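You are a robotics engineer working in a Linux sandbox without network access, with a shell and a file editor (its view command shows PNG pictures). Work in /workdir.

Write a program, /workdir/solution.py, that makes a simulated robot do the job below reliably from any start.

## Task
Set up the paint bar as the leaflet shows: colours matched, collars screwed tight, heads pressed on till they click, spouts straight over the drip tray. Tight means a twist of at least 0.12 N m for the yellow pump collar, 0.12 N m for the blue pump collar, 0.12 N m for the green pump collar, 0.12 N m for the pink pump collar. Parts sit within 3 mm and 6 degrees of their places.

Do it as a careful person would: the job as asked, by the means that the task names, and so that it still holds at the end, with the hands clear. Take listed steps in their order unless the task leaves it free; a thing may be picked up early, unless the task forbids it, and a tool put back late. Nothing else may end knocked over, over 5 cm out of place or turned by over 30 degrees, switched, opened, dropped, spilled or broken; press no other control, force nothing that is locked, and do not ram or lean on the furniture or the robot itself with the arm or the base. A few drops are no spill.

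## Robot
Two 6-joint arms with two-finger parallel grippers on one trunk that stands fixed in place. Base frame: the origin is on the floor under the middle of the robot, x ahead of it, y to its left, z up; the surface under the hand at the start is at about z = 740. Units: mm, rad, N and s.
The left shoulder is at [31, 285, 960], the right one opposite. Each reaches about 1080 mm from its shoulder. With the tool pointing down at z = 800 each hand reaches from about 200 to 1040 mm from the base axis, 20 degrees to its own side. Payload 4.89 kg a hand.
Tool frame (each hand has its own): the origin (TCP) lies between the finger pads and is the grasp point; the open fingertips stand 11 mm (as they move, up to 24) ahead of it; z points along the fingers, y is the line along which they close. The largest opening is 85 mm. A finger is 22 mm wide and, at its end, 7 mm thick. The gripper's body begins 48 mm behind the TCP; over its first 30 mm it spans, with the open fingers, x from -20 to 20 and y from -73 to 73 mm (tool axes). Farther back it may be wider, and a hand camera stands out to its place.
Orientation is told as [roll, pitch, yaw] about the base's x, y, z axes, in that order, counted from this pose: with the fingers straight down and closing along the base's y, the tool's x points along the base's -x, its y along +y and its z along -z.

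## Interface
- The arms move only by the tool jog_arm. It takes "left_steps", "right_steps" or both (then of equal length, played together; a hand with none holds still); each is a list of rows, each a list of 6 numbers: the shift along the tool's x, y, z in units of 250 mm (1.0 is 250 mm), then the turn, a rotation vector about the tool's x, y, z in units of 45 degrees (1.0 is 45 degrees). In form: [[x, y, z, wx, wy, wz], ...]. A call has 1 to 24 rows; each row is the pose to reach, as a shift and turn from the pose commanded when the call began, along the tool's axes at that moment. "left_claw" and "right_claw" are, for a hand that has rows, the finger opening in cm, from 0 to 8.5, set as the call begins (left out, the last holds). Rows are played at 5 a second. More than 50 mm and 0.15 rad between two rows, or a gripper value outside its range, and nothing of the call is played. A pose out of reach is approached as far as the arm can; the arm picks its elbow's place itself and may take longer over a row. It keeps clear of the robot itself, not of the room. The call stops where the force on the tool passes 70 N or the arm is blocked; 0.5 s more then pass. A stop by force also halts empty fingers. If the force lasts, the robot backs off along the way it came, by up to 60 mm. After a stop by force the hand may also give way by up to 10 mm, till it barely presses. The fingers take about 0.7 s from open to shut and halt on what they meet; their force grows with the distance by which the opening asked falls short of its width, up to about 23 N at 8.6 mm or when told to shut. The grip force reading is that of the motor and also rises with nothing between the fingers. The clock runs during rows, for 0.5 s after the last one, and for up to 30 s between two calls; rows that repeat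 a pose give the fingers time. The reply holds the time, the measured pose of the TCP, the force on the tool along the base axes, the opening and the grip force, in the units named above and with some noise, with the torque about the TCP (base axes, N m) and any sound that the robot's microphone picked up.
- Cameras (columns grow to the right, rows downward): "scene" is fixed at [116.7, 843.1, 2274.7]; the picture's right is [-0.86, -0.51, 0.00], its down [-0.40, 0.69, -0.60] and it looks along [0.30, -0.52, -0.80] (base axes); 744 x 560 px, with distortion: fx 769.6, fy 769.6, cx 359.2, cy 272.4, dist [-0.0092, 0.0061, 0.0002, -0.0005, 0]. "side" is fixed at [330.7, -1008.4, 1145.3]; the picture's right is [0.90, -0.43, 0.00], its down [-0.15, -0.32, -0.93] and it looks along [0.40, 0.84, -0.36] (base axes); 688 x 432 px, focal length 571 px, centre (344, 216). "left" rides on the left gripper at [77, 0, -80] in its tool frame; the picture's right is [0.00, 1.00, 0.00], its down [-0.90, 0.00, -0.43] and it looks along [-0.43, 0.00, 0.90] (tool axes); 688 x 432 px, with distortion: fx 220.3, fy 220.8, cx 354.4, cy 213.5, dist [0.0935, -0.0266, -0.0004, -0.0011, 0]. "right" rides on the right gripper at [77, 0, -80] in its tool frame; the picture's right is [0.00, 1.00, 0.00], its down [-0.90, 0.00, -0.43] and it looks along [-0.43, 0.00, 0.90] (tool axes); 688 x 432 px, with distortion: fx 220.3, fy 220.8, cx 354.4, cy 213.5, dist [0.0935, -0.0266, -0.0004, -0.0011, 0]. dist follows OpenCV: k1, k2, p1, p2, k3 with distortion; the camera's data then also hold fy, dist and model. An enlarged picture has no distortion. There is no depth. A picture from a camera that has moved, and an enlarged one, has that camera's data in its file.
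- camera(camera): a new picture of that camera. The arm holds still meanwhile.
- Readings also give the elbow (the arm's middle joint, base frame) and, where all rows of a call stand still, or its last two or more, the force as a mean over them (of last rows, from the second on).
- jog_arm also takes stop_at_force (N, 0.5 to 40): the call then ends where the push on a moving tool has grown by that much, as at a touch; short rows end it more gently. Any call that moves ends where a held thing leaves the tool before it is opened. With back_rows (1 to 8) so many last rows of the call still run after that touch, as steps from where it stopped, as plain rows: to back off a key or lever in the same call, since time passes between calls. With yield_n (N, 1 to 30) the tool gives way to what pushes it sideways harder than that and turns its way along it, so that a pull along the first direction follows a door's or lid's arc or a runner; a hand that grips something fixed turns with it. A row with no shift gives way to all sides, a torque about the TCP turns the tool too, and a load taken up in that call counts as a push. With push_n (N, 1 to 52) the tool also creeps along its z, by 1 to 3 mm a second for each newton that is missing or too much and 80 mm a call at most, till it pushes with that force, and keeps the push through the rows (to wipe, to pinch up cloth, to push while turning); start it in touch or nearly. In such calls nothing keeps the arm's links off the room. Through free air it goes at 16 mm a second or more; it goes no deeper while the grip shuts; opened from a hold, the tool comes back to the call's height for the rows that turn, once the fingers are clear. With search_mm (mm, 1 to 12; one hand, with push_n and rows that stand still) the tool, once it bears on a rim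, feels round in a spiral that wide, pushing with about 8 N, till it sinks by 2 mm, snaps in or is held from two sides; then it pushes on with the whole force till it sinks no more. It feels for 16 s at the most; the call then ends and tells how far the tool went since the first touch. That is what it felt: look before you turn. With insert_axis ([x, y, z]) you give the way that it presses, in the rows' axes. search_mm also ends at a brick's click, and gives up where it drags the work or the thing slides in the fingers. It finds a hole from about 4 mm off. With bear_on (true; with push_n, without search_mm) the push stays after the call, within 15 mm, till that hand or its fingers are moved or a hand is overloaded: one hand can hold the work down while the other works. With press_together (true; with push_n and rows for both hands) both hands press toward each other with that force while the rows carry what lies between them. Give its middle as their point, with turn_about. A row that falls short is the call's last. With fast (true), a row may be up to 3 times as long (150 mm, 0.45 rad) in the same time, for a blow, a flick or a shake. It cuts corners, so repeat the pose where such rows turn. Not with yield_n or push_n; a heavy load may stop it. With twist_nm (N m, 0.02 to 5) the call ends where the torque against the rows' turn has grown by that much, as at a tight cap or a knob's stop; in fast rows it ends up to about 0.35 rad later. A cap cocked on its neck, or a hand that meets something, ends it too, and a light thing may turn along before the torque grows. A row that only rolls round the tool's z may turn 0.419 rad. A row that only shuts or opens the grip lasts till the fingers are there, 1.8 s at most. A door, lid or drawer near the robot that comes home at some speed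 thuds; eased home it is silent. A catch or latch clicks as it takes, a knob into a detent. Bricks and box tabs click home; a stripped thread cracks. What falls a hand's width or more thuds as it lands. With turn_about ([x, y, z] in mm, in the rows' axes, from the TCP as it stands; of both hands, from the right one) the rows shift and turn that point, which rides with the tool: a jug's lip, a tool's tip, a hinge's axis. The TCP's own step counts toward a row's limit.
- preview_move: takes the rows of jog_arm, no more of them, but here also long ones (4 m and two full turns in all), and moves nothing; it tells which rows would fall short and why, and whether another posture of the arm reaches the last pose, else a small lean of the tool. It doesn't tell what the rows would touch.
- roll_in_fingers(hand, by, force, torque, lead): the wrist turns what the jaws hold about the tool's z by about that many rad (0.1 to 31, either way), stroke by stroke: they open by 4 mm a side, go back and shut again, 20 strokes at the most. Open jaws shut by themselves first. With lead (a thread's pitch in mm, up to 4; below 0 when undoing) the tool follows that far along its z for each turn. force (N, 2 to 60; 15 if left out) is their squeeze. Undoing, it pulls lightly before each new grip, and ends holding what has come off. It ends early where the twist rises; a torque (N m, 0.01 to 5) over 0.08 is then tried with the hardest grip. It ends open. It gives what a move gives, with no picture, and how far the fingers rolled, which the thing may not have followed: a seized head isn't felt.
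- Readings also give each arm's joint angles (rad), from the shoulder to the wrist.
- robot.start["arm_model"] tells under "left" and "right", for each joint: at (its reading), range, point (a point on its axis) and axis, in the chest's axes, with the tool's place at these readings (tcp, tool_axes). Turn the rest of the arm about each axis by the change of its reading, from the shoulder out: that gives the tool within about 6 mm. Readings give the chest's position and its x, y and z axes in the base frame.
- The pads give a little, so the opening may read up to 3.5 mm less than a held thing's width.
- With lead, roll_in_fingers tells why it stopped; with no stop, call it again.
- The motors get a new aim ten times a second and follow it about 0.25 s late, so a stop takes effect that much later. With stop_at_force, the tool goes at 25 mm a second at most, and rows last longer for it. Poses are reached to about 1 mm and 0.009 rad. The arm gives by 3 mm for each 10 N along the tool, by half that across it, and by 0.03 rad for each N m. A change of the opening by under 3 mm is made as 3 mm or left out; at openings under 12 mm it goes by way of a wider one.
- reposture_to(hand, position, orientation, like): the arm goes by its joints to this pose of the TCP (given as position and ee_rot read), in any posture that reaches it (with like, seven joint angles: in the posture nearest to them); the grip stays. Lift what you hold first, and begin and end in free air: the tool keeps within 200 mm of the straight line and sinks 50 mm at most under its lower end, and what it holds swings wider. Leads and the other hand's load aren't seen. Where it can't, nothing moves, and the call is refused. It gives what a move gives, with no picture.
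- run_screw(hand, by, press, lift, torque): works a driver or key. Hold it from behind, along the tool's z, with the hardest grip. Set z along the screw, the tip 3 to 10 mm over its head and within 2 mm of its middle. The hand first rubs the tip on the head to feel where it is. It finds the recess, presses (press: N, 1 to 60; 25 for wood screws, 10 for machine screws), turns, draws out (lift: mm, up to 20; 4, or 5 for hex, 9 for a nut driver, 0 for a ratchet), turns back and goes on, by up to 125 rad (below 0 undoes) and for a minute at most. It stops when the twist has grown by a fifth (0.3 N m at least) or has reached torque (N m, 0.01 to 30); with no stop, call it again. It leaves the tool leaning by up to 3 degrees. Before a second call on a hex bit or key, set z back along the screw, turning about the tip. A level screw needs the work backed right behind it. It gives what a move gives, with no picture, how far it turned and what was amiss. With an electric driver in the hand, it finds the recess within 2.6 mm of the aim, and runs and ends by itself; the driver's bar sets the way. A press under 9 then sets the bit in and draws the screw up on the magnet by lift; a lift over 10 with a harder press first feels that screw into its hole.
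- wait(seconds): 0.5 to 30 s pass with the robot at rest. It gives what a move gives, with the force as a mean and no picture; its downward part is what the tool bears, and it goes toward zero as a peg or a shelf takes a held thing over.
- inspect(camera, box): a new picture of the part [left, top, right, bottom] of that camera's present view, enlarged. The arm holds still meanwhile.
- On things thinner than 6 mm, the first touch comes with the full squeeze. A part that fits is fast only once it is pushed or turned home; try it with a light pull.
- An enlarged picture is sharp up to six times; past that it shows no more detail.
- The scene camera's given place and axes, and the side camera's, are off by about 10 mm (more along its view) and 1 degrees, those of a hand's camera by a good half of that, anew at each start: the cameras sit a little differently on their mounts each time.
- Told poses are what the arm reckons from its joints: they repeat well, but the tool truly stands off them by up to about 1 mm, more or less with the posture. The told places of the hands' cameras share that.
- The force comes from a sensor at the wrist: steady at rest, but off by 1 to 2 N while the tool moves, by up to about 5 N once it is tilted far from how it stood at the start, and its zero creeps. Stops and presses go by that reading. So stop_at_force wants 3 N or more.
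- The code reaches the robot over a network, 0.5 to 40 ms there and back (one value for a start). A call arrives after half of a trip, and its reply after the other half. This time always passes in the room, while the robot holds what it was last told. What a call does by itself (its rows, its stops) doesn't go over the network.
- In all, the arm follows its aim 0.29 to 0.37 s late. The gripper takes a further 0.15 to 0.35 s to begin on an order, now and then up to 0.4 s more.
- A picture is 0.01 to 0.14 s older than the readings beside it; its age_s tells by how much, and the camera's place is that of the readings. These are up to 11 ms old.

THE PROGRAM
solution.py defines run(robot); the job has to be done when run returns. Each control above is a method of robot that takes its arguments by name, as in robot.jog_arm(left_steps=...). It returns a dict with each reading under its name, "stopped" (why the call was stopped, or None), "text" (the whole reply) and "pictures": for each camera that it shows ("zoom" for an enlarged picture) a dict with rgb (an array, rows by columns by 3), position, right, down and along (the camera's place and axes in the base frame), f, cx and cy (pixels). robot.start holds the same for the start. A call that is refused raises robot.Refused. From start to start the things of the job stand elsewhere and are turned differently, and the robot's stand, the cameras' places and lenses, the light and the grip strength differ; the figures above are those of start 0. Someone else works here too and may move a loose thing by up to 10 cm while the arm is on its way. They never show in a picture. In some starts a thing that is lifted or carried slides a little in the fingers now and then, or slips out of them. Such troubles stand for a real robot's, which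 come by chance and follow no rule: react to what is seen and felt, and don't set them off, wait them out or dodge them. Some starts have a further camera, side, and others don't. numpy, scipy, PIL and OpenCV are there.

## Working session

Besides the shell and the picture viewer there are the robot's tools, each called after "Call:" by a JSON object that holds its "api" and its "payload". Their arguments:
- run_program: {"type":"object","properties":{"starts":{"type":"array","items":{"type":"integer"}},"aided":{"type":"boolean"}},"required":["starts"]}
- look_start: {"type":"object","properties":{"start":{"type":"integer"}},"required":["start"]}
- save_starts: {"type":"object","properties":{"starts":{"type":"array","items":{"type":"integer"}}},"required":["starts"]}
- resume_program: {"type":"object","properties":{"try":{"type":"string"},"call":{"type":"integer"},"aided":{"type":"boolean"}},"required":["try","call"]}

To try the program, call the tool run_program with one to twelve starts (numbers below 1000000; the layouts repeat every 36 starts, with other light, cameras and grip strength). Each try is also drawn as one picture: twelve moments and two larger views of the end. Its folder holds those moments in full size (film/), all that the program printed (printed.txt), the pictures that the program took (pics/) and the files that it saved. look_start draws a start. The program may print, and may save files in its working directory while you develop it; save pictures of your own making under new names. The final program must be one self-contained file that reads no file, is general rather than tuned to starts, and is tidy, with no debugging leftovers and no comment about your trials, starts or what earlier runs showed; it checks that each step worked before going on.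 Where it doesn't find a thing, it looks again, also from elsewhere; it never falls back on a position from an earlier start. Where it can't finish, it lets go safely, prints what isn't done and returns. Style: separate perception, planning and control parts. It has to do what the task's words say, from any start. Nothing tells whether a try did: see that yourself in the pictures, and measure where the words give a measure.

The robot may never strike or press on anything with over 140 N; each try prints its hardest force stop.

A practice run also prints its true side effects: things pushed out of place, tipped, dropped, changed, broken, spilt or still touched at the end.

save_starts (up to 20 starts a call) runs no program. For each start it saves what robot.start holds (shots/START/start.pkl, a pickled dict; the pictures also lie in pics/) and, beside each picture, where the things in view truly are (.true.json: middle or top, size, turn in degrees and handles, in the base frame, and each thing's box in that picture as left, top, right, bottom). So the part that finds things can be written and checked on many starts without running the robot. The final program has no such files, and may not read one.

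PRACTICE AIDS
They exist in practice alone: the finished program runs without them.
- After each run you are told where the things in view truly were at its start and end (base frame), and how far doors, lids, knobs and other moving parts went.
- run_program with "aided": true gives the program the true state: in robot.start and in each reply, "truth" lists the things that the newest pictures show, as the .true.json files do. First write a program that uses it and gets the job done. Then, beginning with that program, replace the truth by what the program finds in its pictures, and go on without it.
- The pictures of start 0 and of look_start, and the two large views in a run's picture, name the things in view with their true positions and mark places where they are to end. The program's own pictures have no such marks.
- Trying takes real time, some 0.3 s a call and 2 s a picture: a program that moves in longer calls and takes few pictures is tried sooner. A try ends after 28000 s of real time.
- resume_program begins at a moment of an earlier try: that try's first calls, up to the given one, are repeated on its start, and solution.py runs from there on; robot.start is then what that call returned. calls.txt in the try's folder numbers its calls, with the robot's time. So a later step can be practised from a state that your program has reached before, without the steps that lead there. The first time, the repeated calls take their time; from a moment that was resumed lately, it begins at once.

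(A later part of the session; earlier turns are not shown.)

```bash
cd /workdir && ls && wc -l src/*.py && cat dev/build.sh && cat src/10_models.py
```

```text
dev
pics
runs
shots
solution.py
src
start0
view
   259 src/10_models.py
   651 src/20_perception.py
   523 src/30_planning.py
   115 src/40_control.py
   620 src/50_job.py
  2168 total
#!/bin/bash
cd /workdir; cat src/[0-9]*.py > /tmp/sol.py
for x in "$@"; do cat dev/$x.py >> /tmp/sol.py; done
python -m py_compile /tmp/sol.py && cp /tmp/sol.py solution.py && wc -l solution.py; python -m pyflakes /tmp/sol.py 2>/dev/null
exit 0
"""Sets up the paint bar: bottles, pump collars, drip tray and pump heads, in the leaflet's order.

Parts of this file: shapes, perception, planning, control, and the job that uses them.
Lengths are in mm. A pose is a 4 x 4 matrix, in the base frame unless something else is said.
"""
from collections import namedtuple
from functools import lru_cache, partial
from itertools import product

import cv2
import numpy as np
from numpy.linalg import inv, norm
from scipy.ndimage import gaussian_filter1d
from scipy.optimize import linear_sum_assignment
from scipy.spatial.transform import Rotation

TABLE = 740.0
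COLOURS = ("yellow", "blue", "green", "pink")


class Trouble(Exception):
    """A step did not go as it should."""


# ======================================================================================
# Shapes: poses, convex pieces, and the things and the gripper built from them
# ======================================================================================

EYE = np.eye(4)
UP = np.array([0.0, 0.0, 1.0])
DOWNWARD = np.diag([-1.0, 1.0, -1.0, 1.0])


def frame(position=(0, 0, 0), rotvec=(0, 0, 0)):
    """Pose, or stack of poses, from position and rotation vector."""
    position, rotvec = np.broadcast_arrays(np.asarray(position, float), np.asarray(rotvec, float))
    pose = np.tile(EYE, position.shape[:-1] + (1, 1))
    turned = Rotation.from_rotvec(rotvec.reshape(-1, 3).copy()).as_matrix()
    pose[..., :3, :3] = turned.reshape(position.shape + (3,))
    pose[..., :3, 3] = position
    return pose


def shift(x=0.0, y=0.0, z=0.0):
    return frame(np.stack(np.broadcast_arrays(x, y, z), -1))


def turn(axis, degrees):
    return frame(rotvec=np.radians(degrees)[..., None] * np.eye(3)["xyz".index(axis)])


def twist_of(pose):
    """Position and rotation vector of a pose, as six numbers."""
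    return np.r_[pose[:3, 3], Rotation.from_matrix(pose[:3, :3]).as_rotvec()]


def carry(pose, points):
    return points @ pose[..., :3, :3].swapaxes(-1, -2) + pose[..., None, :3, 3]


def unit(vectors):
    return vectors / np.maximum(norm(vectors, axis=-1, keepdims=True), 1e-9)


def angle_between(first, second):
    return np.degrees(np.arccos(np.clip((unit(first) * unit(second)).sum(-1), -1, 1)))


def along(start, end):
    """Pose at start whose z axis points at end and whose x axis stays nearest to x."""
    direction = unit(np.subtract(end, start, dtype=float))
    axis = np.cross(UP, direction) if abs(direction[2]) < 0.9999 else np.array([1.0, 0, 0])
    return frame(start, unit(axis) * np.radians(angle_between(UP, direction)))


def outline(half_x, half_y, radius, z, x=0.0, y=0.0):
    """Points round a level rectangle with rounded corners."""
    arc = np.linspace(0, np.pi / 2, 13 if radius else 1)
    quarters = [np.c_[x + sx * (half_x - radius) + radius * np.cos(arc + k * np.pi / 2),
                      y + sy * (half_y - radius) + radius * np.sin(arc + k * np.pi / 2),
                      np.full(len(arc), z)]
                for k, (sx, sy) in enumerate(((1, 1), (-1, 1), (-1, -1), (1, -1)))]
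    return np.concatenate(quarters)


def lathe(*profile):
    return np.concatenate([outline(radius, radius, radius, z) for radius, z in profile])


def block(xs, ys, zs):
    return np.array(list(product(xs, ys, zs)), float)


FACETS = np.array([(np.cos(a), np.sin(a), 0) for a in np.arange(16) * np.pi / 8]
                  + [(0, 0, 1), (0, 0, -1)])


class Piece:
    """Convex solid: its corners, the planes that bound it and points spread over its skin."""

    def __init__(self, corners, look=None, place=EYE, spacing=5.0):
        reach = (corners @ FACETS.T).max(0)
        normals = FACETS @ place[:3, :3].T
        self.look = look
        self.corners = carry(place, corners)
        self.planes = np.c_[normals, -reach - normals @ place[:3, 3]]
        low, high = corners.min(0), corners.max(0)
        grid = block(*[np.linspace(a, b, int(np.ceil((b - a) / spacing)) + 1)
                       for a, b in zip(low, high)])
        grid = grid[((grid == low) | (grid == high)).any(1)]
        axis = np.c_[np.tile((low + high)[:2] / 2, (len(grid), 1)), grid[:, 2]]
        excess = ((grid - axis) @ FACETS[:16].T / (reach[:16] - axis @ FACETS[:16].T)).max(1)
        self.skin = carry(place, axis + (grid - axis) / np.maximum(excess, 1)[:, None])


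def bar(start, end, half_x, half_y, radius=0.0, look=None, spacing=5.0):
    length = norm(np.subtract(end, start))
    corners = np.r_[outline(half_x, half_y, radius, 0), outline(half_x, half_y, radius, length)]
    return Piece(corners, look, along(start, end), spacing)


class Shape:
    """Solid pieces, with the outlines and level rims that show in a picture; rims at z = 0 face down."""

    def __init__(self, solids, outlines=None, rims=()):
        self.solids = solids
        self.outlines = solids if outlines is None else outlines
        self.rims = rims
        self.planes = np.array([piece.planes for piece in solids])
        self.skin = np.concatenate([piece.skin for piece in solids])
        self.low, self.high = self.skin.min(0), self.skin.max(0)
        self.box = block(*zip(self.low, self.high))


POCKET_X, POCKET_YS, POCKET_FLOOR = 32.0, (-117.0, -39.0, 39.0, 117.0), 8.0
RECESS_X, RECESS_FLOOR = -36.1, 8.7
COLLAR_SEAT, THREAD_START, THREAD_LEAD = 95.0, 102.0, 3.0
HEAD_SEAT, HEAD_HEIGHT, STEM_TOP = 18.5, 20.5, 30.0

STAND = Shape(
    [Piece(block(xs, ys, zs), spacing=20) for xs, ys, zs in (
        ((-70, 70), (-165, 165), (0, POCKET_FLOOR)),
        ((-70, -60.2), (-165, 165), (0, 16)), ((-12, -2), (-165, 165), (0, 16)),
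        ((-70, -2), (-165, -143.3), (0, 16)), ((-70, -2), (143.3, 165), (0, 16)),
        ((-2, 8.4), (-165, 165), (0, 36)), ((55.6, 70), (-165, 165), (0, 36)),
        *(((-2, 70), (max(y - 15.4, -165), min(y + 15.4, 165)), (0, 36)) for y in range(-156, 157, 78)))],
    outlines=[Piece(block((-2, 70), (-165, 165), (0, 36)), "wood"),
              Piece(block((-70, -2), (-165, 165), (0, 16)), "wood")],
    rims=[outline(23.6, 23.6, 0, 36, POCKET_X, y) for y in POCKET_YS]
    + [outline(24.1, 143.3, 0, 16, RECESS_X)])
LABELS = [[block((59, 70), (y - 18, y + 18), (36,)), block((-2,), (y - 18, y + 18), (18, 34)),
           block((-70,), (y - 18, y + 18), (1, 15))] for y in POCKET_YS]
HOLDER = Shape(
    [Piece(block((-36, 36), (-125, 125), (0, 8)), "dark", spacing=12),
     Piece(block((-24, 24), (-125, 125), (72, 80)), "dark", spacing=12),
     Piece(block((-24, 24), (-122, -113.5), (8, 72)), "dark", spacing=12),
     Piece(block((-24, 24), (113.5, 122), (8, 72)), "dark", spacing=12)])
LEAFLET_FACE = bar((-95, 0, 1), (29, 0, 264), 2, 210, look="white", spacing=30)
LEAFLET = Shape([LEAFLET_FACE, Piece(block((-20, 97), (-190, 190), (0, 150)), spacing=60)],
                [LEAFLET_FACE])
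BOTTLE = Shape(
    [Piece(np.concatenate([outline(19 + 4 * np.cos(a), 19 + 4 * np.cos(a), 4 * np.cos(a), z)
                           for a in (0, 0.5, 1.0, 1.5)
                           for z in (4 - 4 * np.sin(a), 80 + 4 * np.sin(a))]), "paint", spacing=8),
     Piece(lathe((12, 84), (12, 97.5), (10.9, 99)))],
    rims=[lathe((7.8, 99))])
PUMP = Shape(
    [Piece(lathe((16.5, -10), (16.5, 8.8), (15.3, 10)), "paint"),
     Piece(lathe((2, -80), (2.8, -79.2), (2.8, -18)), spacing=4),
     Piece(lathe((4.5, 10), (4.5, 29), (3.5, STEM_TOP))),
     Piece(lathe((3.3, -18), (6.5, -15), (6.5, -10)))],
    rims=[lathe((15.4, 10)), lathe((4.5, 10))])
HEAD = Shape(
    [Piece(lathe((12, 0), (12.7, 16), (12.7, 18), (11.5, HEAD_HEIGHT)), "paint"),
     bar((11, 0, 15), (56, 0, 14), 3.4, 3.4, 3.4, "paint"),
     bar((56, 0, 4.6), (54, 0, 15), 3.1, 3.1, 3.1, "paint")],
    rims=[lathe((11.5, HEAD_HEIGHT)), lathe((12, 0)), lathe((4.7, 0))])
TRAY = Shape(
    [Piece(block(xs, ys, zs), spacing=10) for xs, ys, zs in (
        ((-23, -21), (-140, 140), (0, 20)), ((21, 23), (-140, 140), (0, 20)),
        ((-21, 21), (-142, -140), (0, 20)), ((-21, 21), (140, 142), (0, 20)),
        ((-21, 21), (-140, 140), (0, 2)))],
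    outlines=[], rims=[outline(22, 141.4, 4, 20)])
# The wall behind the leaflet and what stands on the neighbouring tables, seen from the stand.
ROOM = Shape([Piece(block(xs, ys, (0, top)), spacing=2000) for xs, ys, top in (
    ((420, 600), (-900, 900), 1500), ((-200, 420), (740, 900), 280), ((-200, 420), (-900, -760), 280))], [])
SHAPES = {"stand": STAND, "holder": HOLDER, "leaflet": LEAFLET, "bottle": BOTTLE,
          "pump": PUMP, "head": HEAD, "tray": TRAY, "room": ROOM}


def tip_ahead(gap):
    """How far the fingertips stand ahead of the TCP at this opening."""
    return np.sqrt(57.15 ** 2 - (gap / 2 - 5) ** 2) - 32.5


@lru_cache(maxsize=None)
def gripper(gap):
    """The gripper in its tool frame; its outlines are the pieces that its own camera sees."""
    half, tip, seen = gap / 2, tip_ahead(gap), []
    for s in (1, -1):
        knuckle = (0, s * (54 + gap * 0.11), -80 - gap * 0.1)
        seen += [Piece(block((-11, 11), (s * half, s * (half + 7)), (tip - 37.5, tip))),
                 Piece(block((-9, 9), (s * (half + 7), s * (half + 14)), (tip - 44, tip - 6)), spacing=7),
                 bar((0, s * (half + 4), tip - 47), (0, s * (half + 31), tip - 50), 13.5, 8, spacing=10),
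                 bar((0, s * (half + 24), tip - 48), knuckle, 13.5, 8, spacing=12),
                 bar((0, s * (half + 7), tip - 42), (0, s * 13, -75), 19.5, 6, spacing=13)]
    seen.append(Piece(block((-18, 18), (-30, 30), (-85, -60)), spacing=30))
    unseen = [Piece(block((-20, 20), (-24, 24), (-80, -48)), spacing=14),
              Piece(lathe((39, -80), (39, -150)), spacing=16),
              Piece(block((60, 100), (-16, 16), (-112, -72)), spacing=11),
              Piece(block((38, 60), (-8, 8), (-122, -95)), spacing=16),
              Piece(block((-52, -28), (-16, 16), (-118, -80)), spacing=13)]
    return Shape(seen + unseen, seen)


class Body:
    """A thing of the room, with the pose at which it was last seen or put."""

    def __init__(self, kind, colour=None, pose=None):
        self.kind, self.colour, self.shape = kind, colour, SHAPES[kind]
        self.name = f"{colour} {kind}" if colour else kind
        self.pose = pose
        self.tried_grasps = []

    @property
    def pose(self):
        return self._pose

    @pose.setter
    def pose(self, pose):
        self._pose = pose
        if pose is not None:
            box = carry(pose, self.shape.box).astype(np.float32)
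            self.low, self.high = box.min(0), box.max(0)
            self.planes = (self.shape.planes @ inv(pose)).astype(np.float32)

    def look_of(self, piece):
        """The look of one of its pieces, or of its rims if none is given."""
        if piece is None:
            return "shiny" if self.kind == "tray" else None
        return self.colour if piece.look == "paint" else piece.look

    def at(self, pose):
        return Body(self.kind, self.colour, pose)


def distances(points, bodies, cap):
    """For each set in a stack of point sets, the least distance to the bodies, up to cap."""
    flat = np.ascontiguousarray(points.reshape(-1, 3).T, np.float32)
    least = np.full(flat.shape[1], cap, np.float32)
    low, high = flat.min(1) - cap, flat.max(1) + cap
    for body in bodies:
        if (body.low > high).any() or (body.high < low).any():
            continue
        near = np.flatnonzero(((flat > body.low[:, None] - cap) & (flat < body.high[:, None] + cap)).all(0))
        if len(near):
            gaps = body.planes[..., :3] @ flat[:, near] + body.planes[..., 3:]
            least[near] = np.minimum(least[near], gaps.max(1).min(0))
    return least.reshape(len(points), -1).min(1)
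```

```bash
cd /workdir && cat src/20_perception.py | sed -n 1,420p
```

```text
# ======================================================================================
# Perception: pictures, a coarse search by colour, and a fine fit of outlines to edges
# ======================================================================================

LOOKS = (None, "shiny", "table", "white", "wood", "dark") + COLOURS
HUES = {"yellow": (39, 64, 0.56), "blue": (200, 245, 0.33), "green": (80, 160, 0.27),
        "pink": (-45, 11, 0.2), "wood": (20, 48, 0.24)}
TOLD_MOUNT = frame((77, 0, -80)) @ turn("y", -25.49) @ turn("z", 90)


class Camera:
    """What has been learnt about one hand's camera: its colour cast and its true mounting."""

    def __init__(self, picture):
        self.lens = {key: picture.get(key) for key in ("f", "fy", "cx", "cy", "dist")}
        self.size = picture["rgb"].shape[1::-1]
        self.correction = EYE
        pixels = picture["rgb"].reshape(-1, 3)[::7].astype(float)
        top = pixels.max(1)
        grey = np.median(pixels[(np.ptp(pixels, axis=1) < 0.3 * top) & (top > 60) & (top < 200)], 0)
        self.gains = (grey.mean() / grey).astype(np.float32)

    def box_round(self, tool, points):
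        """The part of the picture, in its proportions, in which these points show."""
        local = carry(inv(tool @ TOLD_MOUNT @ self.correction), points)
        flat = np.clip(local[:, :2] / np.maximum(local[:, 2:], 20), -1.6, 1.6)
        k1, k2 = (0, 0) if self.lens["dist"] is None else self.lens["dist"][:2]
        square = np.minimum((flat ** 2).sum(1, keepdims=True), 2.5)
        pixels = flat * (1 + k1 * square + k2 * square ** 2) * self.lens["f"]
        pixels = np.clip(pixels + (self.lens["cx"], self.lens["cy"]), 0, self.size)
        size = np.array(self.size) * np.clip((np.ptp(pixels, axis=0) / self.size).max(), 0.2, 1)
        corner = np.clip((pixels.min(0) + pixels.max(0) - size) / 2, 0, self.size - size)
        return [int(v) for v in np.r_[corner, corner + size]]


class View:
    """One picture of a hand's camera, without distortion, with its pixels sorted by look."""

    def __init__(self, camera, picture, tool, gap):
        self.camera, self.tool, self.fingers = camera, tool, gripper(round(gap))
        self.f = picture["f"]
        self.matrix = np.array([[self.f, 0, picture["cx"]], [0, self.f, picture["cy"]], [0, 0, 1]])
        rgb = picture["rgb"]
        if picture.get("dist") is not None:
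            lens = self.matrix.copy()
            lens[1, 1] = picture["fy"]
            rgb = cv2.undistort(rgb, lens, np.array(picture["dist"]), None, self.matrix)
        left, _, right = np.linalg.svd(np.c_[picture["right"], picture["down"], picture["along"]])
        self.told = frame(picture["position"])
        self.told[:3, :3] = left @ right
        self.rgb = rgb
        self.zoom = self.f / camera.lens["f"]
        self.open = (cv2.erode(rgb.max(2), np.ones((5, 5))) > 0) & ~self.covered(
            [carry(tool, piece.corners) for piece in self.fingers.outlines], 2)
        self.looks = self.sort_pixels()

    @property
    def pose(self):
        return self.told @ self.camera.correction

    def project(self, points):
        """Pixels and depths of points."""
        local = carry(inv(self.pose), points)
        return local @ self.matrix[:2].T / np.maximum(local[..., 2:], 1), local[..., 2]

    def covered(self, clouds, margin):
        """Mask of the pixels within margin of the outlines of these convex point sets."""
        mask = np.zeros(self.rgb.shape[:2], np.uint8)
        for cloud in clouds:
            pixels, depths = self.project(cloud)
            if depths.max() > 10:
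                hull = cv2.convexHull(np.clip(pixels, -20000, 20000).round().astype(np.int32))
                cv2.fillConvexPoly(mask, hull, 1)
        return cv2.dilate(mask, np.ones((2 * int(margin) + 1,) * 2, np.uint8)) > 0

    def sort_pixels(self):
        balanced = cv2.GaussianBlur(self.rgb.astype(np.float32), (0, 0), 0.6) * self.camera.gains / 255
        hue, saturation, value = cv2.split(cv2.cvtColor(balanced, cv2.COLOR_RGB2HSV))
        hue = np.where(hue > 290, hue - 360, hue)
        grey = (saturation < 0.2) & (value > 0.17)
        level = np.median(value[grey & self.open]) if (grey & self.open).mean() > 0.05 else 0.5
        width = 2 * int(7 * self.zoom) + 1
        ground = cv2.morphologyEx(value, cv2.MORPH_OPEN, np.ones((width, width), np.uint8))
        brown = (hue > 5) & (hue < 38) & (saturation > 0.22) & (value > 0.07)
        masks = {"table": grey & self.open,
                 "white": self.open & (saturation < 0.22) & (value > 0.4) & (value > 0.8 * level)
                 & ((value > 1.3 * ground) | (value > min(1.45 * level, 0.8)))}
        for look in ("wood",) + COLOURS:
            low, high, least = HUES[look]
            masks[look] = (hue > low) & (hue < high) & (saturation > least) & (value > 0.12)
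        masks["pink"] &= value > 0.62 * level
        masks["dark"] = brown & (value < 0.9 * level) & (hue < 29) & ~masks["pink"]
        looks = np.zeros(value.shape, np.uint8)
        for look, mask in masks.items():
            looks[mask] = LOOKS.index(look)
        return looks

    def evidence(self, look, known):
        """Per pixel: +1 where this look shows and no known thing explains it, less on bare table."""
        clouds = []
        for body in known:
            if body.kind == "stand" and look in COLOURS:
                clouds += [carry(body.pose, patch) for patches in LABELS for patch in patches]
            elif (look == body.colour or body.kind == "leaflet" or look == "shiny" and body.kind != "stand"
                  or look == "white" and body.kind in ("bottle", "pump")
                  or look == "dark" and body.kind == "stand"):
                clouds += [carry(body.pose, piece.corners) for piece in body.shape.outlines]
        free = ~self.covered(clouds, 2 * self.zoom)
        bare = self.looks == LOOKS.index("table")
        if look == "shiny":
            shade = np.log(cv2.GaussianBlur(self.rgb.min(2).astype(np.float32), (0, 0), 0.7 * self.zoom) + 20)
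            kernel = np.ones((2 * int(2.5 * self.zoom) + 1,) * 2, np.uint8)
            ridge = cv2.morphologyEx(shade, cv2.MORPH_TOPHAT, kernel) * (self.looks <= LOOKS.index("white"))
            ridge = cv2.dilate(ridge * self.open, np.ones((2 * int(self.zoom) + 1,) * 2, np.uint8))
            return ((np.clip(ridge / 0.12, 0, 1.3) - 0.3) * (free & self.open)).astype(np.float32)
        shows = (self.looks == LOOKS.index(look)) & free
        return shows - np.float32(0.5 if look == "white" else 1.5) * bare

    def warp(self, image, origin, step, counts, height):
        """The image as it falls on a grid in the level plane of origin at this height."""
        local = inv(self.pose) @ origin
        mapping = self.matrix @ np.c_[local[:3, :2] * step, local[:3, 3] + local[:3, 2] * height]
        flat = cv2.warpPerspective(image, mapping, counts, flags=cv2.INTER_LINEAR | cv2.WARP_INVERSE_MAP)
        depth = mapping[2, 0] * np.arange(counts[0]) + mapping[2, 1] * np.arange(counts[1])[:, None]
        return flat * (depth > 20 - mapping[2, 2])


def ring(radius, z, count=8):
    angles = np.arange(count) * 2 * np.pi / count
    return np.c_[radius * np.cos(angles), radius * np.sin(angles), np.full(count, z)]


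def fence(half_x, half_y, z, count):
    ys, xs = np.linspace(-half_y, half_y, count), np.linspace(-half_x, half_x, 5)[1:-1]
    return np.r_[block((half_x, -half_x), ys, (z,)), block(xs, (half_y, -half_y), (z,))]


# Points of each thing, in groups of (look, weight, points). The very first point is its anchor;
# a group of negative weight lies just outside the thing.
MARKS = {
    "stand": [("wood", 1, np.r_[[(-6, 0, 12)], fence(66, 161, 4, 7), block((2, 66), (-161, 0, 161), (32,))]),
              ("wood", -0.4, fence(86, 181, 4, 7))],
    "holder": [("dark", 1, np.r_[[(0, 0, 76)], fence(20, 121, 76, 7), fence(32, 121, 4, 7)]),
               ("dark", -0.4, fence(44, 141, 76, 7))],
    "leaflet": [("white", 1, np.r_[[(-88, 0, 16)], block((-88,), np.linspace(-202, 202, 12), (16,)),
                                   block((-59,), (-202, 202), (80,)), block((-29,), (-202, 202), (144,))]),
                ("white", -0.4, np.r_[block((-112,), np.linspace(-200, 200, 7), (0,)),
                                      block((-88,), (-226, 226), (16,)), block((-59,), (-226, 226), (80,))])],
    "bottle": [("paint", 1, np.r_[[(0, 0, 12)], block((-20, 20), (-20, 20), (4, 28, 56, 80)), ring(20, 4, 4)]),
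               ("white", 0.15, ring(9, 96, 4))],
    "pump": [("paint", 1, np.r_[[(0, 0, 0)], ring(14, -7), ring(14, 7)]),
             ("white", 0.8, block((0,), (0,), (-76, -68, -60, -52, -44, -36, -28, 22, 27)))],
    "head": [("paint", 1, np.r_[[(0, 0, 12)], ring(9.5, 4, 6), ring(9.5, 16, 6),
                                block(np.linspace(20, 54, 7), (0,), (14,))])],
    "tray": [("shiny", 1, np.r_[[(22, 0, 20)], fence(22, 141, 20, 12)]), ("shiny", -0.3, fence(36, 154, 0, 12))],
}


def search(body, views, known, origin, half_size, stances, step=4.0, keep=3):
    """The best few poses of body among the stances, slid about in the level plane of origin."""
    looks = [body.colour if look == "paint" else look for look, _, _ in MARKS[body.kind]]
    cells = [np.round(carry(stances, points) / step).astype(int) for _, _, points in MARKS[body.kind]]
    anchors, every = cells[0][:, 0], np.concatenate(cells, 1)
    pad = np.abs(every - anchors[:, None])[..., :2].max() + 1
    counts = tuple(int(v) for v in 2 * np.array(half_size) // step + 2 * pad)
    corner = origin @ shift(*(-step * (np.array(counts) // 2)))
    levels = np.unique(every[..., 2])
    volumes = {}
    for look in set(looks):
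        images = [view.evidence(look, known) for view in views]
        volumes[look] = np.array([sum(view.warp(image, corner, step, counts, level * step)
                                      for view, image in zip(views, images)) for level in levels])
    offsets = [(np.searchsorted(levels, group[..., 2]) * counts[1] + group[..., 1] - anchors[:, 1:2])
               * counts[0] + group[..., 0] - anchors[:, :1] for group in cells]
    found = []
    for level in np.unique(anchors[:, 2]):
        inner = volumes[looks[0]][np.searchsorted(levels, level), pad:-pad, pad:-pad]
        best = np.argsort(-inner, axis=None)[:4000]
        rows, columns = np.array(np.unravel_index(best[inner.flat[best] > 0.3], inner.shape)) + pad
        seeds, chosen = rows * counts[0] + columns, np.flatnonzero(anchors[:, 2] == level)
        for batch in np.array_split(chosen, 1 + len(chosen) * len(seeds) // 20000) if len(seeds) else ():
            scores = sum(weight * volumes[look].ravel()[seeds[:, None] + offset[batch, None]].mean(-1)
                         for look, (_, weight, _), offset in zip(looks, MARKS[body.kind], offsets))
            for k, score, i in zip(batch, scores.max(1), scores.argmax(1)):
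                found.append((score, (np.array([columns[i], rows[i]]) - anchors[k, :2]) * step, k))
    poses = []
    for score, slide, k in sorted(found, key=lambda entry: -entry[0])[:400]:
        pose = corner @ shift(*slide) @ stances[k]
        if score > 0 and all(mismatch(body, pose, other) > 25 for other in poses):
            poses.append(pose)
            if len(poses) == keep:
                break
    return poses


SYMMETRIES = {"bottle": turn("z", np.arange(0, 360, 90)), "pump": turn("z", np.arange(0, 360, 15)),
              "tray": turn("z", [0, 180]), "holder": turn("z", [0, 180])}


def mismatch(body, first, second):
    """The largest distance between the same corners of body at two poses."""
    twins = carry(second @ SYMMETRIES.get(body.kind, EYE[None]), body.shape.box)
    return norm(twins - carry(first, body.shape.box), axis=-1).max(-1).min()


def most_alike(poses, pose):
    """The one of these poses that is turned least from pose."""
    return poses[np.argmax((poses[:, :3, :3] * pose[:3, :3]).sum((1, 2)))]


def hidden(eye, points, planes, margin):
    """Which points have one of these convex solids, grown by margin, between them and the eye."""
    near = planes[..., :3] @ eye + planes[..., 3] - margin
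    far = np.tensordot(points, planes[..., :3], (1, 2)) + planes[..., 3] - margin
    crossing = near / np.where(near == far, 1e-9, near - far)
    enter = np.where(far <= near, crossing, 0).max(-1)
    leave = np.where(far > near, crossing, 1).min(-1)
    return (np.maximum(enter, 0) < np.minimum(leave, 1)).any(-1)


Trace = namedtuple("Trace", "points pixels normals depths looks")


def trace(view, body, others, with_rims):
    """Points of the body's outline that this view should show, with their outward normals."""
    shape, eye = body.shape, carry(inv(body.pose), view.pose[:3, 3])[0]
    parts = [(piece.corners, piece) for piece in shape.outlines]
    parts += [(rim, None) for rim in shape.rims
              if not parts or with_rims and (eye[2] > rim[0, 2] + 20 if rim[0, 2] else eye[2] < -20)]
    points, tangents, looks = [], [], []
    for corners, piece in parts:
        local = carry(inv(along(eye, corners.mean(0))), corners)
        flat = (local[:, :2] / np.maximum(local[:, 2:], 5)).astype(np.float32)
        loop = corners[cv2.convexHull(flat, returnPoints=False)[:, 0]]
        sides = np.roll(loop, -1, 0) - loop
        ends = np.cumsum(norm(sides, axis=1))
        pitch = max(3 * norm(corners.mean(0) - eye) / view.f, ends[-1] / 160)
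        stations = np.arange(pitch / 2, ends[-1], pitch)
        k = np.searchsorted(ends, stations)
        spots = loop[k] + sides[k] - unit(sides[k]) * (ends[k] - stations)[:, None]
        own = [other.planes for other in shape.outlines if other is not piece]
        seen = ~hidden(eye, spots, np.array(own), -0.3 if piece is None else 0.3) if own else k >= 0
        points.append(spots[seen])
        tangents.append(unit(sides[k])[seen])
        looks += [LOOKS.index(body.look_of(piece))] * seen.sum()
    points, tangents, looks = np.concatenate(points), np.concatenate(tangents), np.array(looks, int)
    world = carry(body.pose, points)
    pixels, depths = view.project(world)
    ahead = unit(view.project(carry(body.pose, points + 0.1 * tangents))[0] - pixels)
    seen = (depths > 20) & ((pixels > 5) & (pixels < np.array(view.rgb.shape[1::-1]) - 6)).all(1)
    shades = [(view.tool, view.fingers.planes[:len(view.fingers.outlines)], view.fingers)]
    for pose, planes, solid in shades + [(other.pose, other.shape.planes, other.shape) for other in others]:
        local, source = carry(inv(pose), world[seen]), carry(inv(pose), view.pose[:3, 3])[0]
        near = ~((np.maximum(local, source) < solid.low - 2) | (np.minimum(local, source) > solid.high + 2)).any(1)
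        if near.any():
            seen[np.flatnonzero(seen)[near]] = ~hidden(source, local[near], planes, 1.0)
    normals = np.c_[ahead[:, 1], -ahead[:, 0]]
    return Trace(points[seen], pixels[seen], normals[seen], depths[seen], looks[seen])


def find_edges(view, line, radius):
    """How far out along each normal the picture has an edge, in pixels, and what that edge is worth.

    An edge at which the expected look ends is worth 1, any other less, and no edge nothing."""
    reach = np.maximum(radius * view.f / line.depths, 1.5)
    steps = np.arange(-np.ceil(reach.max()) - 4, np.ceil(reach.max()) + 4.1, 0.5)
    spots = (line.pixels[:, None] + line.normals[:, None] * steps[:, None]).astype(np.float32)
    sideways = (line.normals[:, None, ::-1] * (1, -1)).astype(np.float32)
    profile = sum(cv2.remap(view.rgb, spots + k * sideways, None, cv2.INTER_LINEAR, None,
                            cv2.BORDER_REPLICATE).astype(np.float32) for k in (-1, 0, 1)) / 3
    slope = 2 * norm(gaussian_filter1d(profile, 1.6, axis=1, order=1), axis=2)
    shiny = line.looks == LOOKS.index("shiny")
    width = max(1.6, 1.4 * view.f / line.depths.mean())
    slope[shiny] = -2 * width ** 2 * gaussian_filter1d(profile[shiny].mean(2), width, axis=1, order=2)
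    alike = cv2.remap(view.looks, spots, None, cv2.INTER_NEAREST) == line.looks[:, None]
    inside = np.any([np.roll(alike, k, 1) for k in (2, 4, 6)], 0)
    outside = np.any([np.roll(~alike, -k, 1) for k in (2, 4, 6)], 0)
    worth = np.where((inside & outside) | (shiny | (line.looks == 0))[:, None], 1, 0.5 * (radius <= 3))
    worth *= (slope >= np.roll(slope, 1, 1)) & (slope > np.roll(slope, -1, 1)) & (slope > 2.5)
    worth *= np.abs(steps) <= reach[:, None]
    k = np.argmax(worth * np.sqrt(np.abs(slope)) * np.exp(-0.5 * (steps / reach[:, None]) ** 2), 1)
    rows = np.arange(len(k))
    before, peak, after = slope[rows, k - 1], slope[rows, k], slope[rows, k + 1]
    bend = np.minimum(before - 2 * peak + after, -1e-6)
    return steps[k] + np.clip(0.25 * (before - after) / bend, -0.5, 0.5), worth[rows, k]


def traces(bodies, views, scenery, with_rims):
    """Yields view, body and trace for each of the bodies that shows in each of the views."""
    names = [body.name for body in bodies]
    present = bodies + [other for other in scenery if other.name not in names]
    for view, body in product(views, bodies):
        line = trace(view, body, [other for other in present if other is not body], with_rims)
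        if len(line.points):
            yield view, body, line


# Spreads: how far a thing may be from where it is thought to be, as three shifts and three turns.
RESTING = (8, 8, 0.3, 0.002, 0.002, 0.15)
LYING = (5, 5, 1, 0.1, 0.1, 0.1)
UNSETTLED = (6, 6, 3, 0.15, 0.15, 0.15)
UNMOVED = (0.6, 0.6, 0.3, 0.002, 0.002, 0.004)
JUST_PUT = (2, 2, 3, 0.04, 0.04, 0.1)
PUT_LEVEL = (2, 2, 3, 0.01, 0.01, 0.02)
SWIVELLED = (0.8, 0.8, 0.8, 0.01, 0.01, 0.2)
GRIPPED = (1.5, 0.6, 1.5, 0.01, 0.02, 0.01)
SLIPPED = (4, 0.8, 4, 0.015, 0.15, 0.015)
MOUNTING = (4, 4, 7, 0.012, 0.012, 0.012)
ROLLED = (4, 0.8, 4, 0.08, 0.15, 0.08)
EDGE_SCATTER = 0.8
# A spout is hard to see against a bottle of its own colour, so it is tried in several directions.
SWIVELS = turn("z", [0, -6, 6, -12, 12, -19, 19])
# Search radii of the rounds of a fit.
COARSE, NEAR, FINE = (5, 3, 2, 1.2), (2, 1.2, 0.7), (5, 3, 1.6, 0.9, 0.6)


def fit(bodies, spread, views, scenery, radii=COARSE, axes=EYE, camera=None):
    """Moves the bodies as one, and the camera's mounting if one is given, till outlines lie on edges."""
    prior = bodies[0].pose
    stiffness = np.zeros((12, 12))
    stiffness[:6, :6] = np.kron(np.eye(2), axes[:3, :3].T) / np.array(spread)[:, None]
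    stiffness[6:, 6:] = np.diag(1 / np.array(MOUNTING))
    for radius in radii:
        matches = []
        for view, body, line in traces(bodies, views, scenery, radius <= 3):
            offsets, worth = find_edges(view, line, radius)
            trust = worth * min(1, np.sqrt(60 / max(worth.sum(), 1)))
            trust = trust / np.maximum(EDGE_SCATTER * view.f / line.depths, 1)
            matches.append((view, body, line, line.pixels + line.normals * offsets[:, None], trust))
        for _ in range(4):
            centre = bodies[0].pose[:3, 3]
            strayed = np.r_[centre - prior[:3, 3], twist_of(bodies[0].pose @ inv(prior))[3:],
                            twist_of(camera.correction if camera else EYE)]
            rows, errors = [stiffness], [stiffness @ strayed]
            for view, body, line, targets, trust in matches:
                world, eye = carry(body.pose, line.points), view.pose
                pixels, depths = view.project(world)
                error = ((pixels - targets) * line.normals).sum(1)
                slope = np.c_[line.normals * view.f, -((pixels - view.matrix[:2, 2]) * line.normals).sum(1)]
                slope /= depths[:, None]
                pull = slope @ eye[:3, :3].T
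                mounting = -np.c_[slope, np.cross(carry(inv(eye), world), slope)] * (view.camera is camera)
                weight = trust / np.hypot(1, error / np.maximum(0.3 * radius * view.f / depths, 0.5))
                rows.append(np.c_[pull, np.cross(world - centre, pull), mounting] * weight[:, None])
                errors.append(error * weight)
            rows, errors = np.concatenate(rows), np.concatenate(errors)
            move, rotvec, *remount = -np.linalg.solve(rows.T @ rows, rows.T @ errors).reshape(4, 3)
            for body in bodies:
                body.pose = frame(centre + move, rotvec) @ frame(-centre) @ body.pose
            if camera:
                camera.correction = camera.correction @ frame(*remount)


def agreement(bodies, views, scenery):
    """The share of the bodies' outlines, as far as they should show, that lies on edges."""
    hits, length = 0.0, 0.0
    for view, _, line in traces(bodies, views, scenery, True):
        offsets, worth = find_edges(view, line, 2.5)
        hits += worth[np.abs(offsets) < np.maximum(0.9 * view.f / line.depths, 1.0)].sum()
        length += len(offsets)
    return hits / (length + 10)


def refine(bodies, start, spread, views, scenery, radii, axes=EYE):
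    """Fits copies of the bodies, beginning with the first at start; gives the agreement and its pose."""
    trial = [body.at(start @ inv(bodies[0].pose) @ body.pose) for body in bodies]
    fit(trial, spread, views, scenery, radii, axes)
    return agreement(trial, views, scenery), trial[0].pose


def best_of(entries):
    """The entry with the highest first item."""
    return max(entries, key=lambda entry: entry[0])


def spun(poses, start, stop, step):
    """Each of these poses at a range of turns about the vertical."""
    return (turn("z", np.arange(start, stop, step))[:, None] @ np.array(poses)).reshape(-1, 4, 4)


def resting(up, height):
    """The pose in which this direction of a thing points up and its origin is this high."""
    return shift(z=height) @ inv(along((0, 0, 0), up))


FALLEN = {"head": [resting((-0.157, side, -0.05), 12.3) for side in (0.985, -0.985)]
          + [resting(-UP, HEAD_HEIGHT)],
          "bottle": list(resting((1, 0, 0), 23) @ SYMMETRIES["bottle"])}
# How each thing may lie on the table: first the usual ways, then those after a fall.
STANCES = {
    "stand": [spun([EYE], -80, 80, 3)],
    "holder": [spun([EYE], 0, 180, 3)],
    "leaflet": [spun([EYE], -45, 45, 3)],
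    "tray": [spun([EYE], 0, 360, 1.5), spun([shift(z=z) for z in (8, 16)], 0, 360, 1.5)],
    "bottle": [spun([EYE], 0, 90, 6),
               np.r_[spun([shift(z=z) for z in (8, 16, 36)], 0, 90, 6),
                     spun([shift(z=z) @ turn("y", lean) for z in (23, 35, 47, 59)
                           for lean in (60, 75, 90, 105)], 0, 360, 8)]],
    "pump": [spun([shift(z=z) @ turn("y", 88) for z in (16.5, 24.5)], 0, 360, 4),
             spun([shift(z=z) @ turn("y", lean) for z in range(16, 112, 4) for lean in range(0, 150, 8)
                   if -30 * np.cos(np.radians(lean)) < z > 80 * np.cos(np.radians(lean))], 0, 360, 8)],
    "head": [spun([EYE], 0, 360, 6),
             spun([shift(z=z) @ stance for z in (0, 8, 16, 36) for stance in [EYE] + FALLEN["head"]], 0, 360, 8)],
}
WORK_AREA = (shift(780, 0, TABLE), (440, 700))
SURE = {"stand": 0.45, "holder": 0.4, "leaflet": 0.3, "tray": 0.55, "bottle": 0.5, "pump": 0.45, "head": 0.5}


def misfit(body, others):
    """How far body hangs in the air, or how deep it lies in the table or in another thing."""
    skin = carry(body.pose, body.shape.skin)
    solid = [other for other in others if other.colour is None or other.colour != body.colour]
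    touching = min(distances(skin[None], others, 20)[0], skin[:, 2].min() - TABLE)
    return max(touching, -distances(skin[None], solid, 20)[0], TABLE - skin[:, 2].min())


def propped(body, pose, degrees):
    """This pose of a head or a pump, with its thin end raised."""
```

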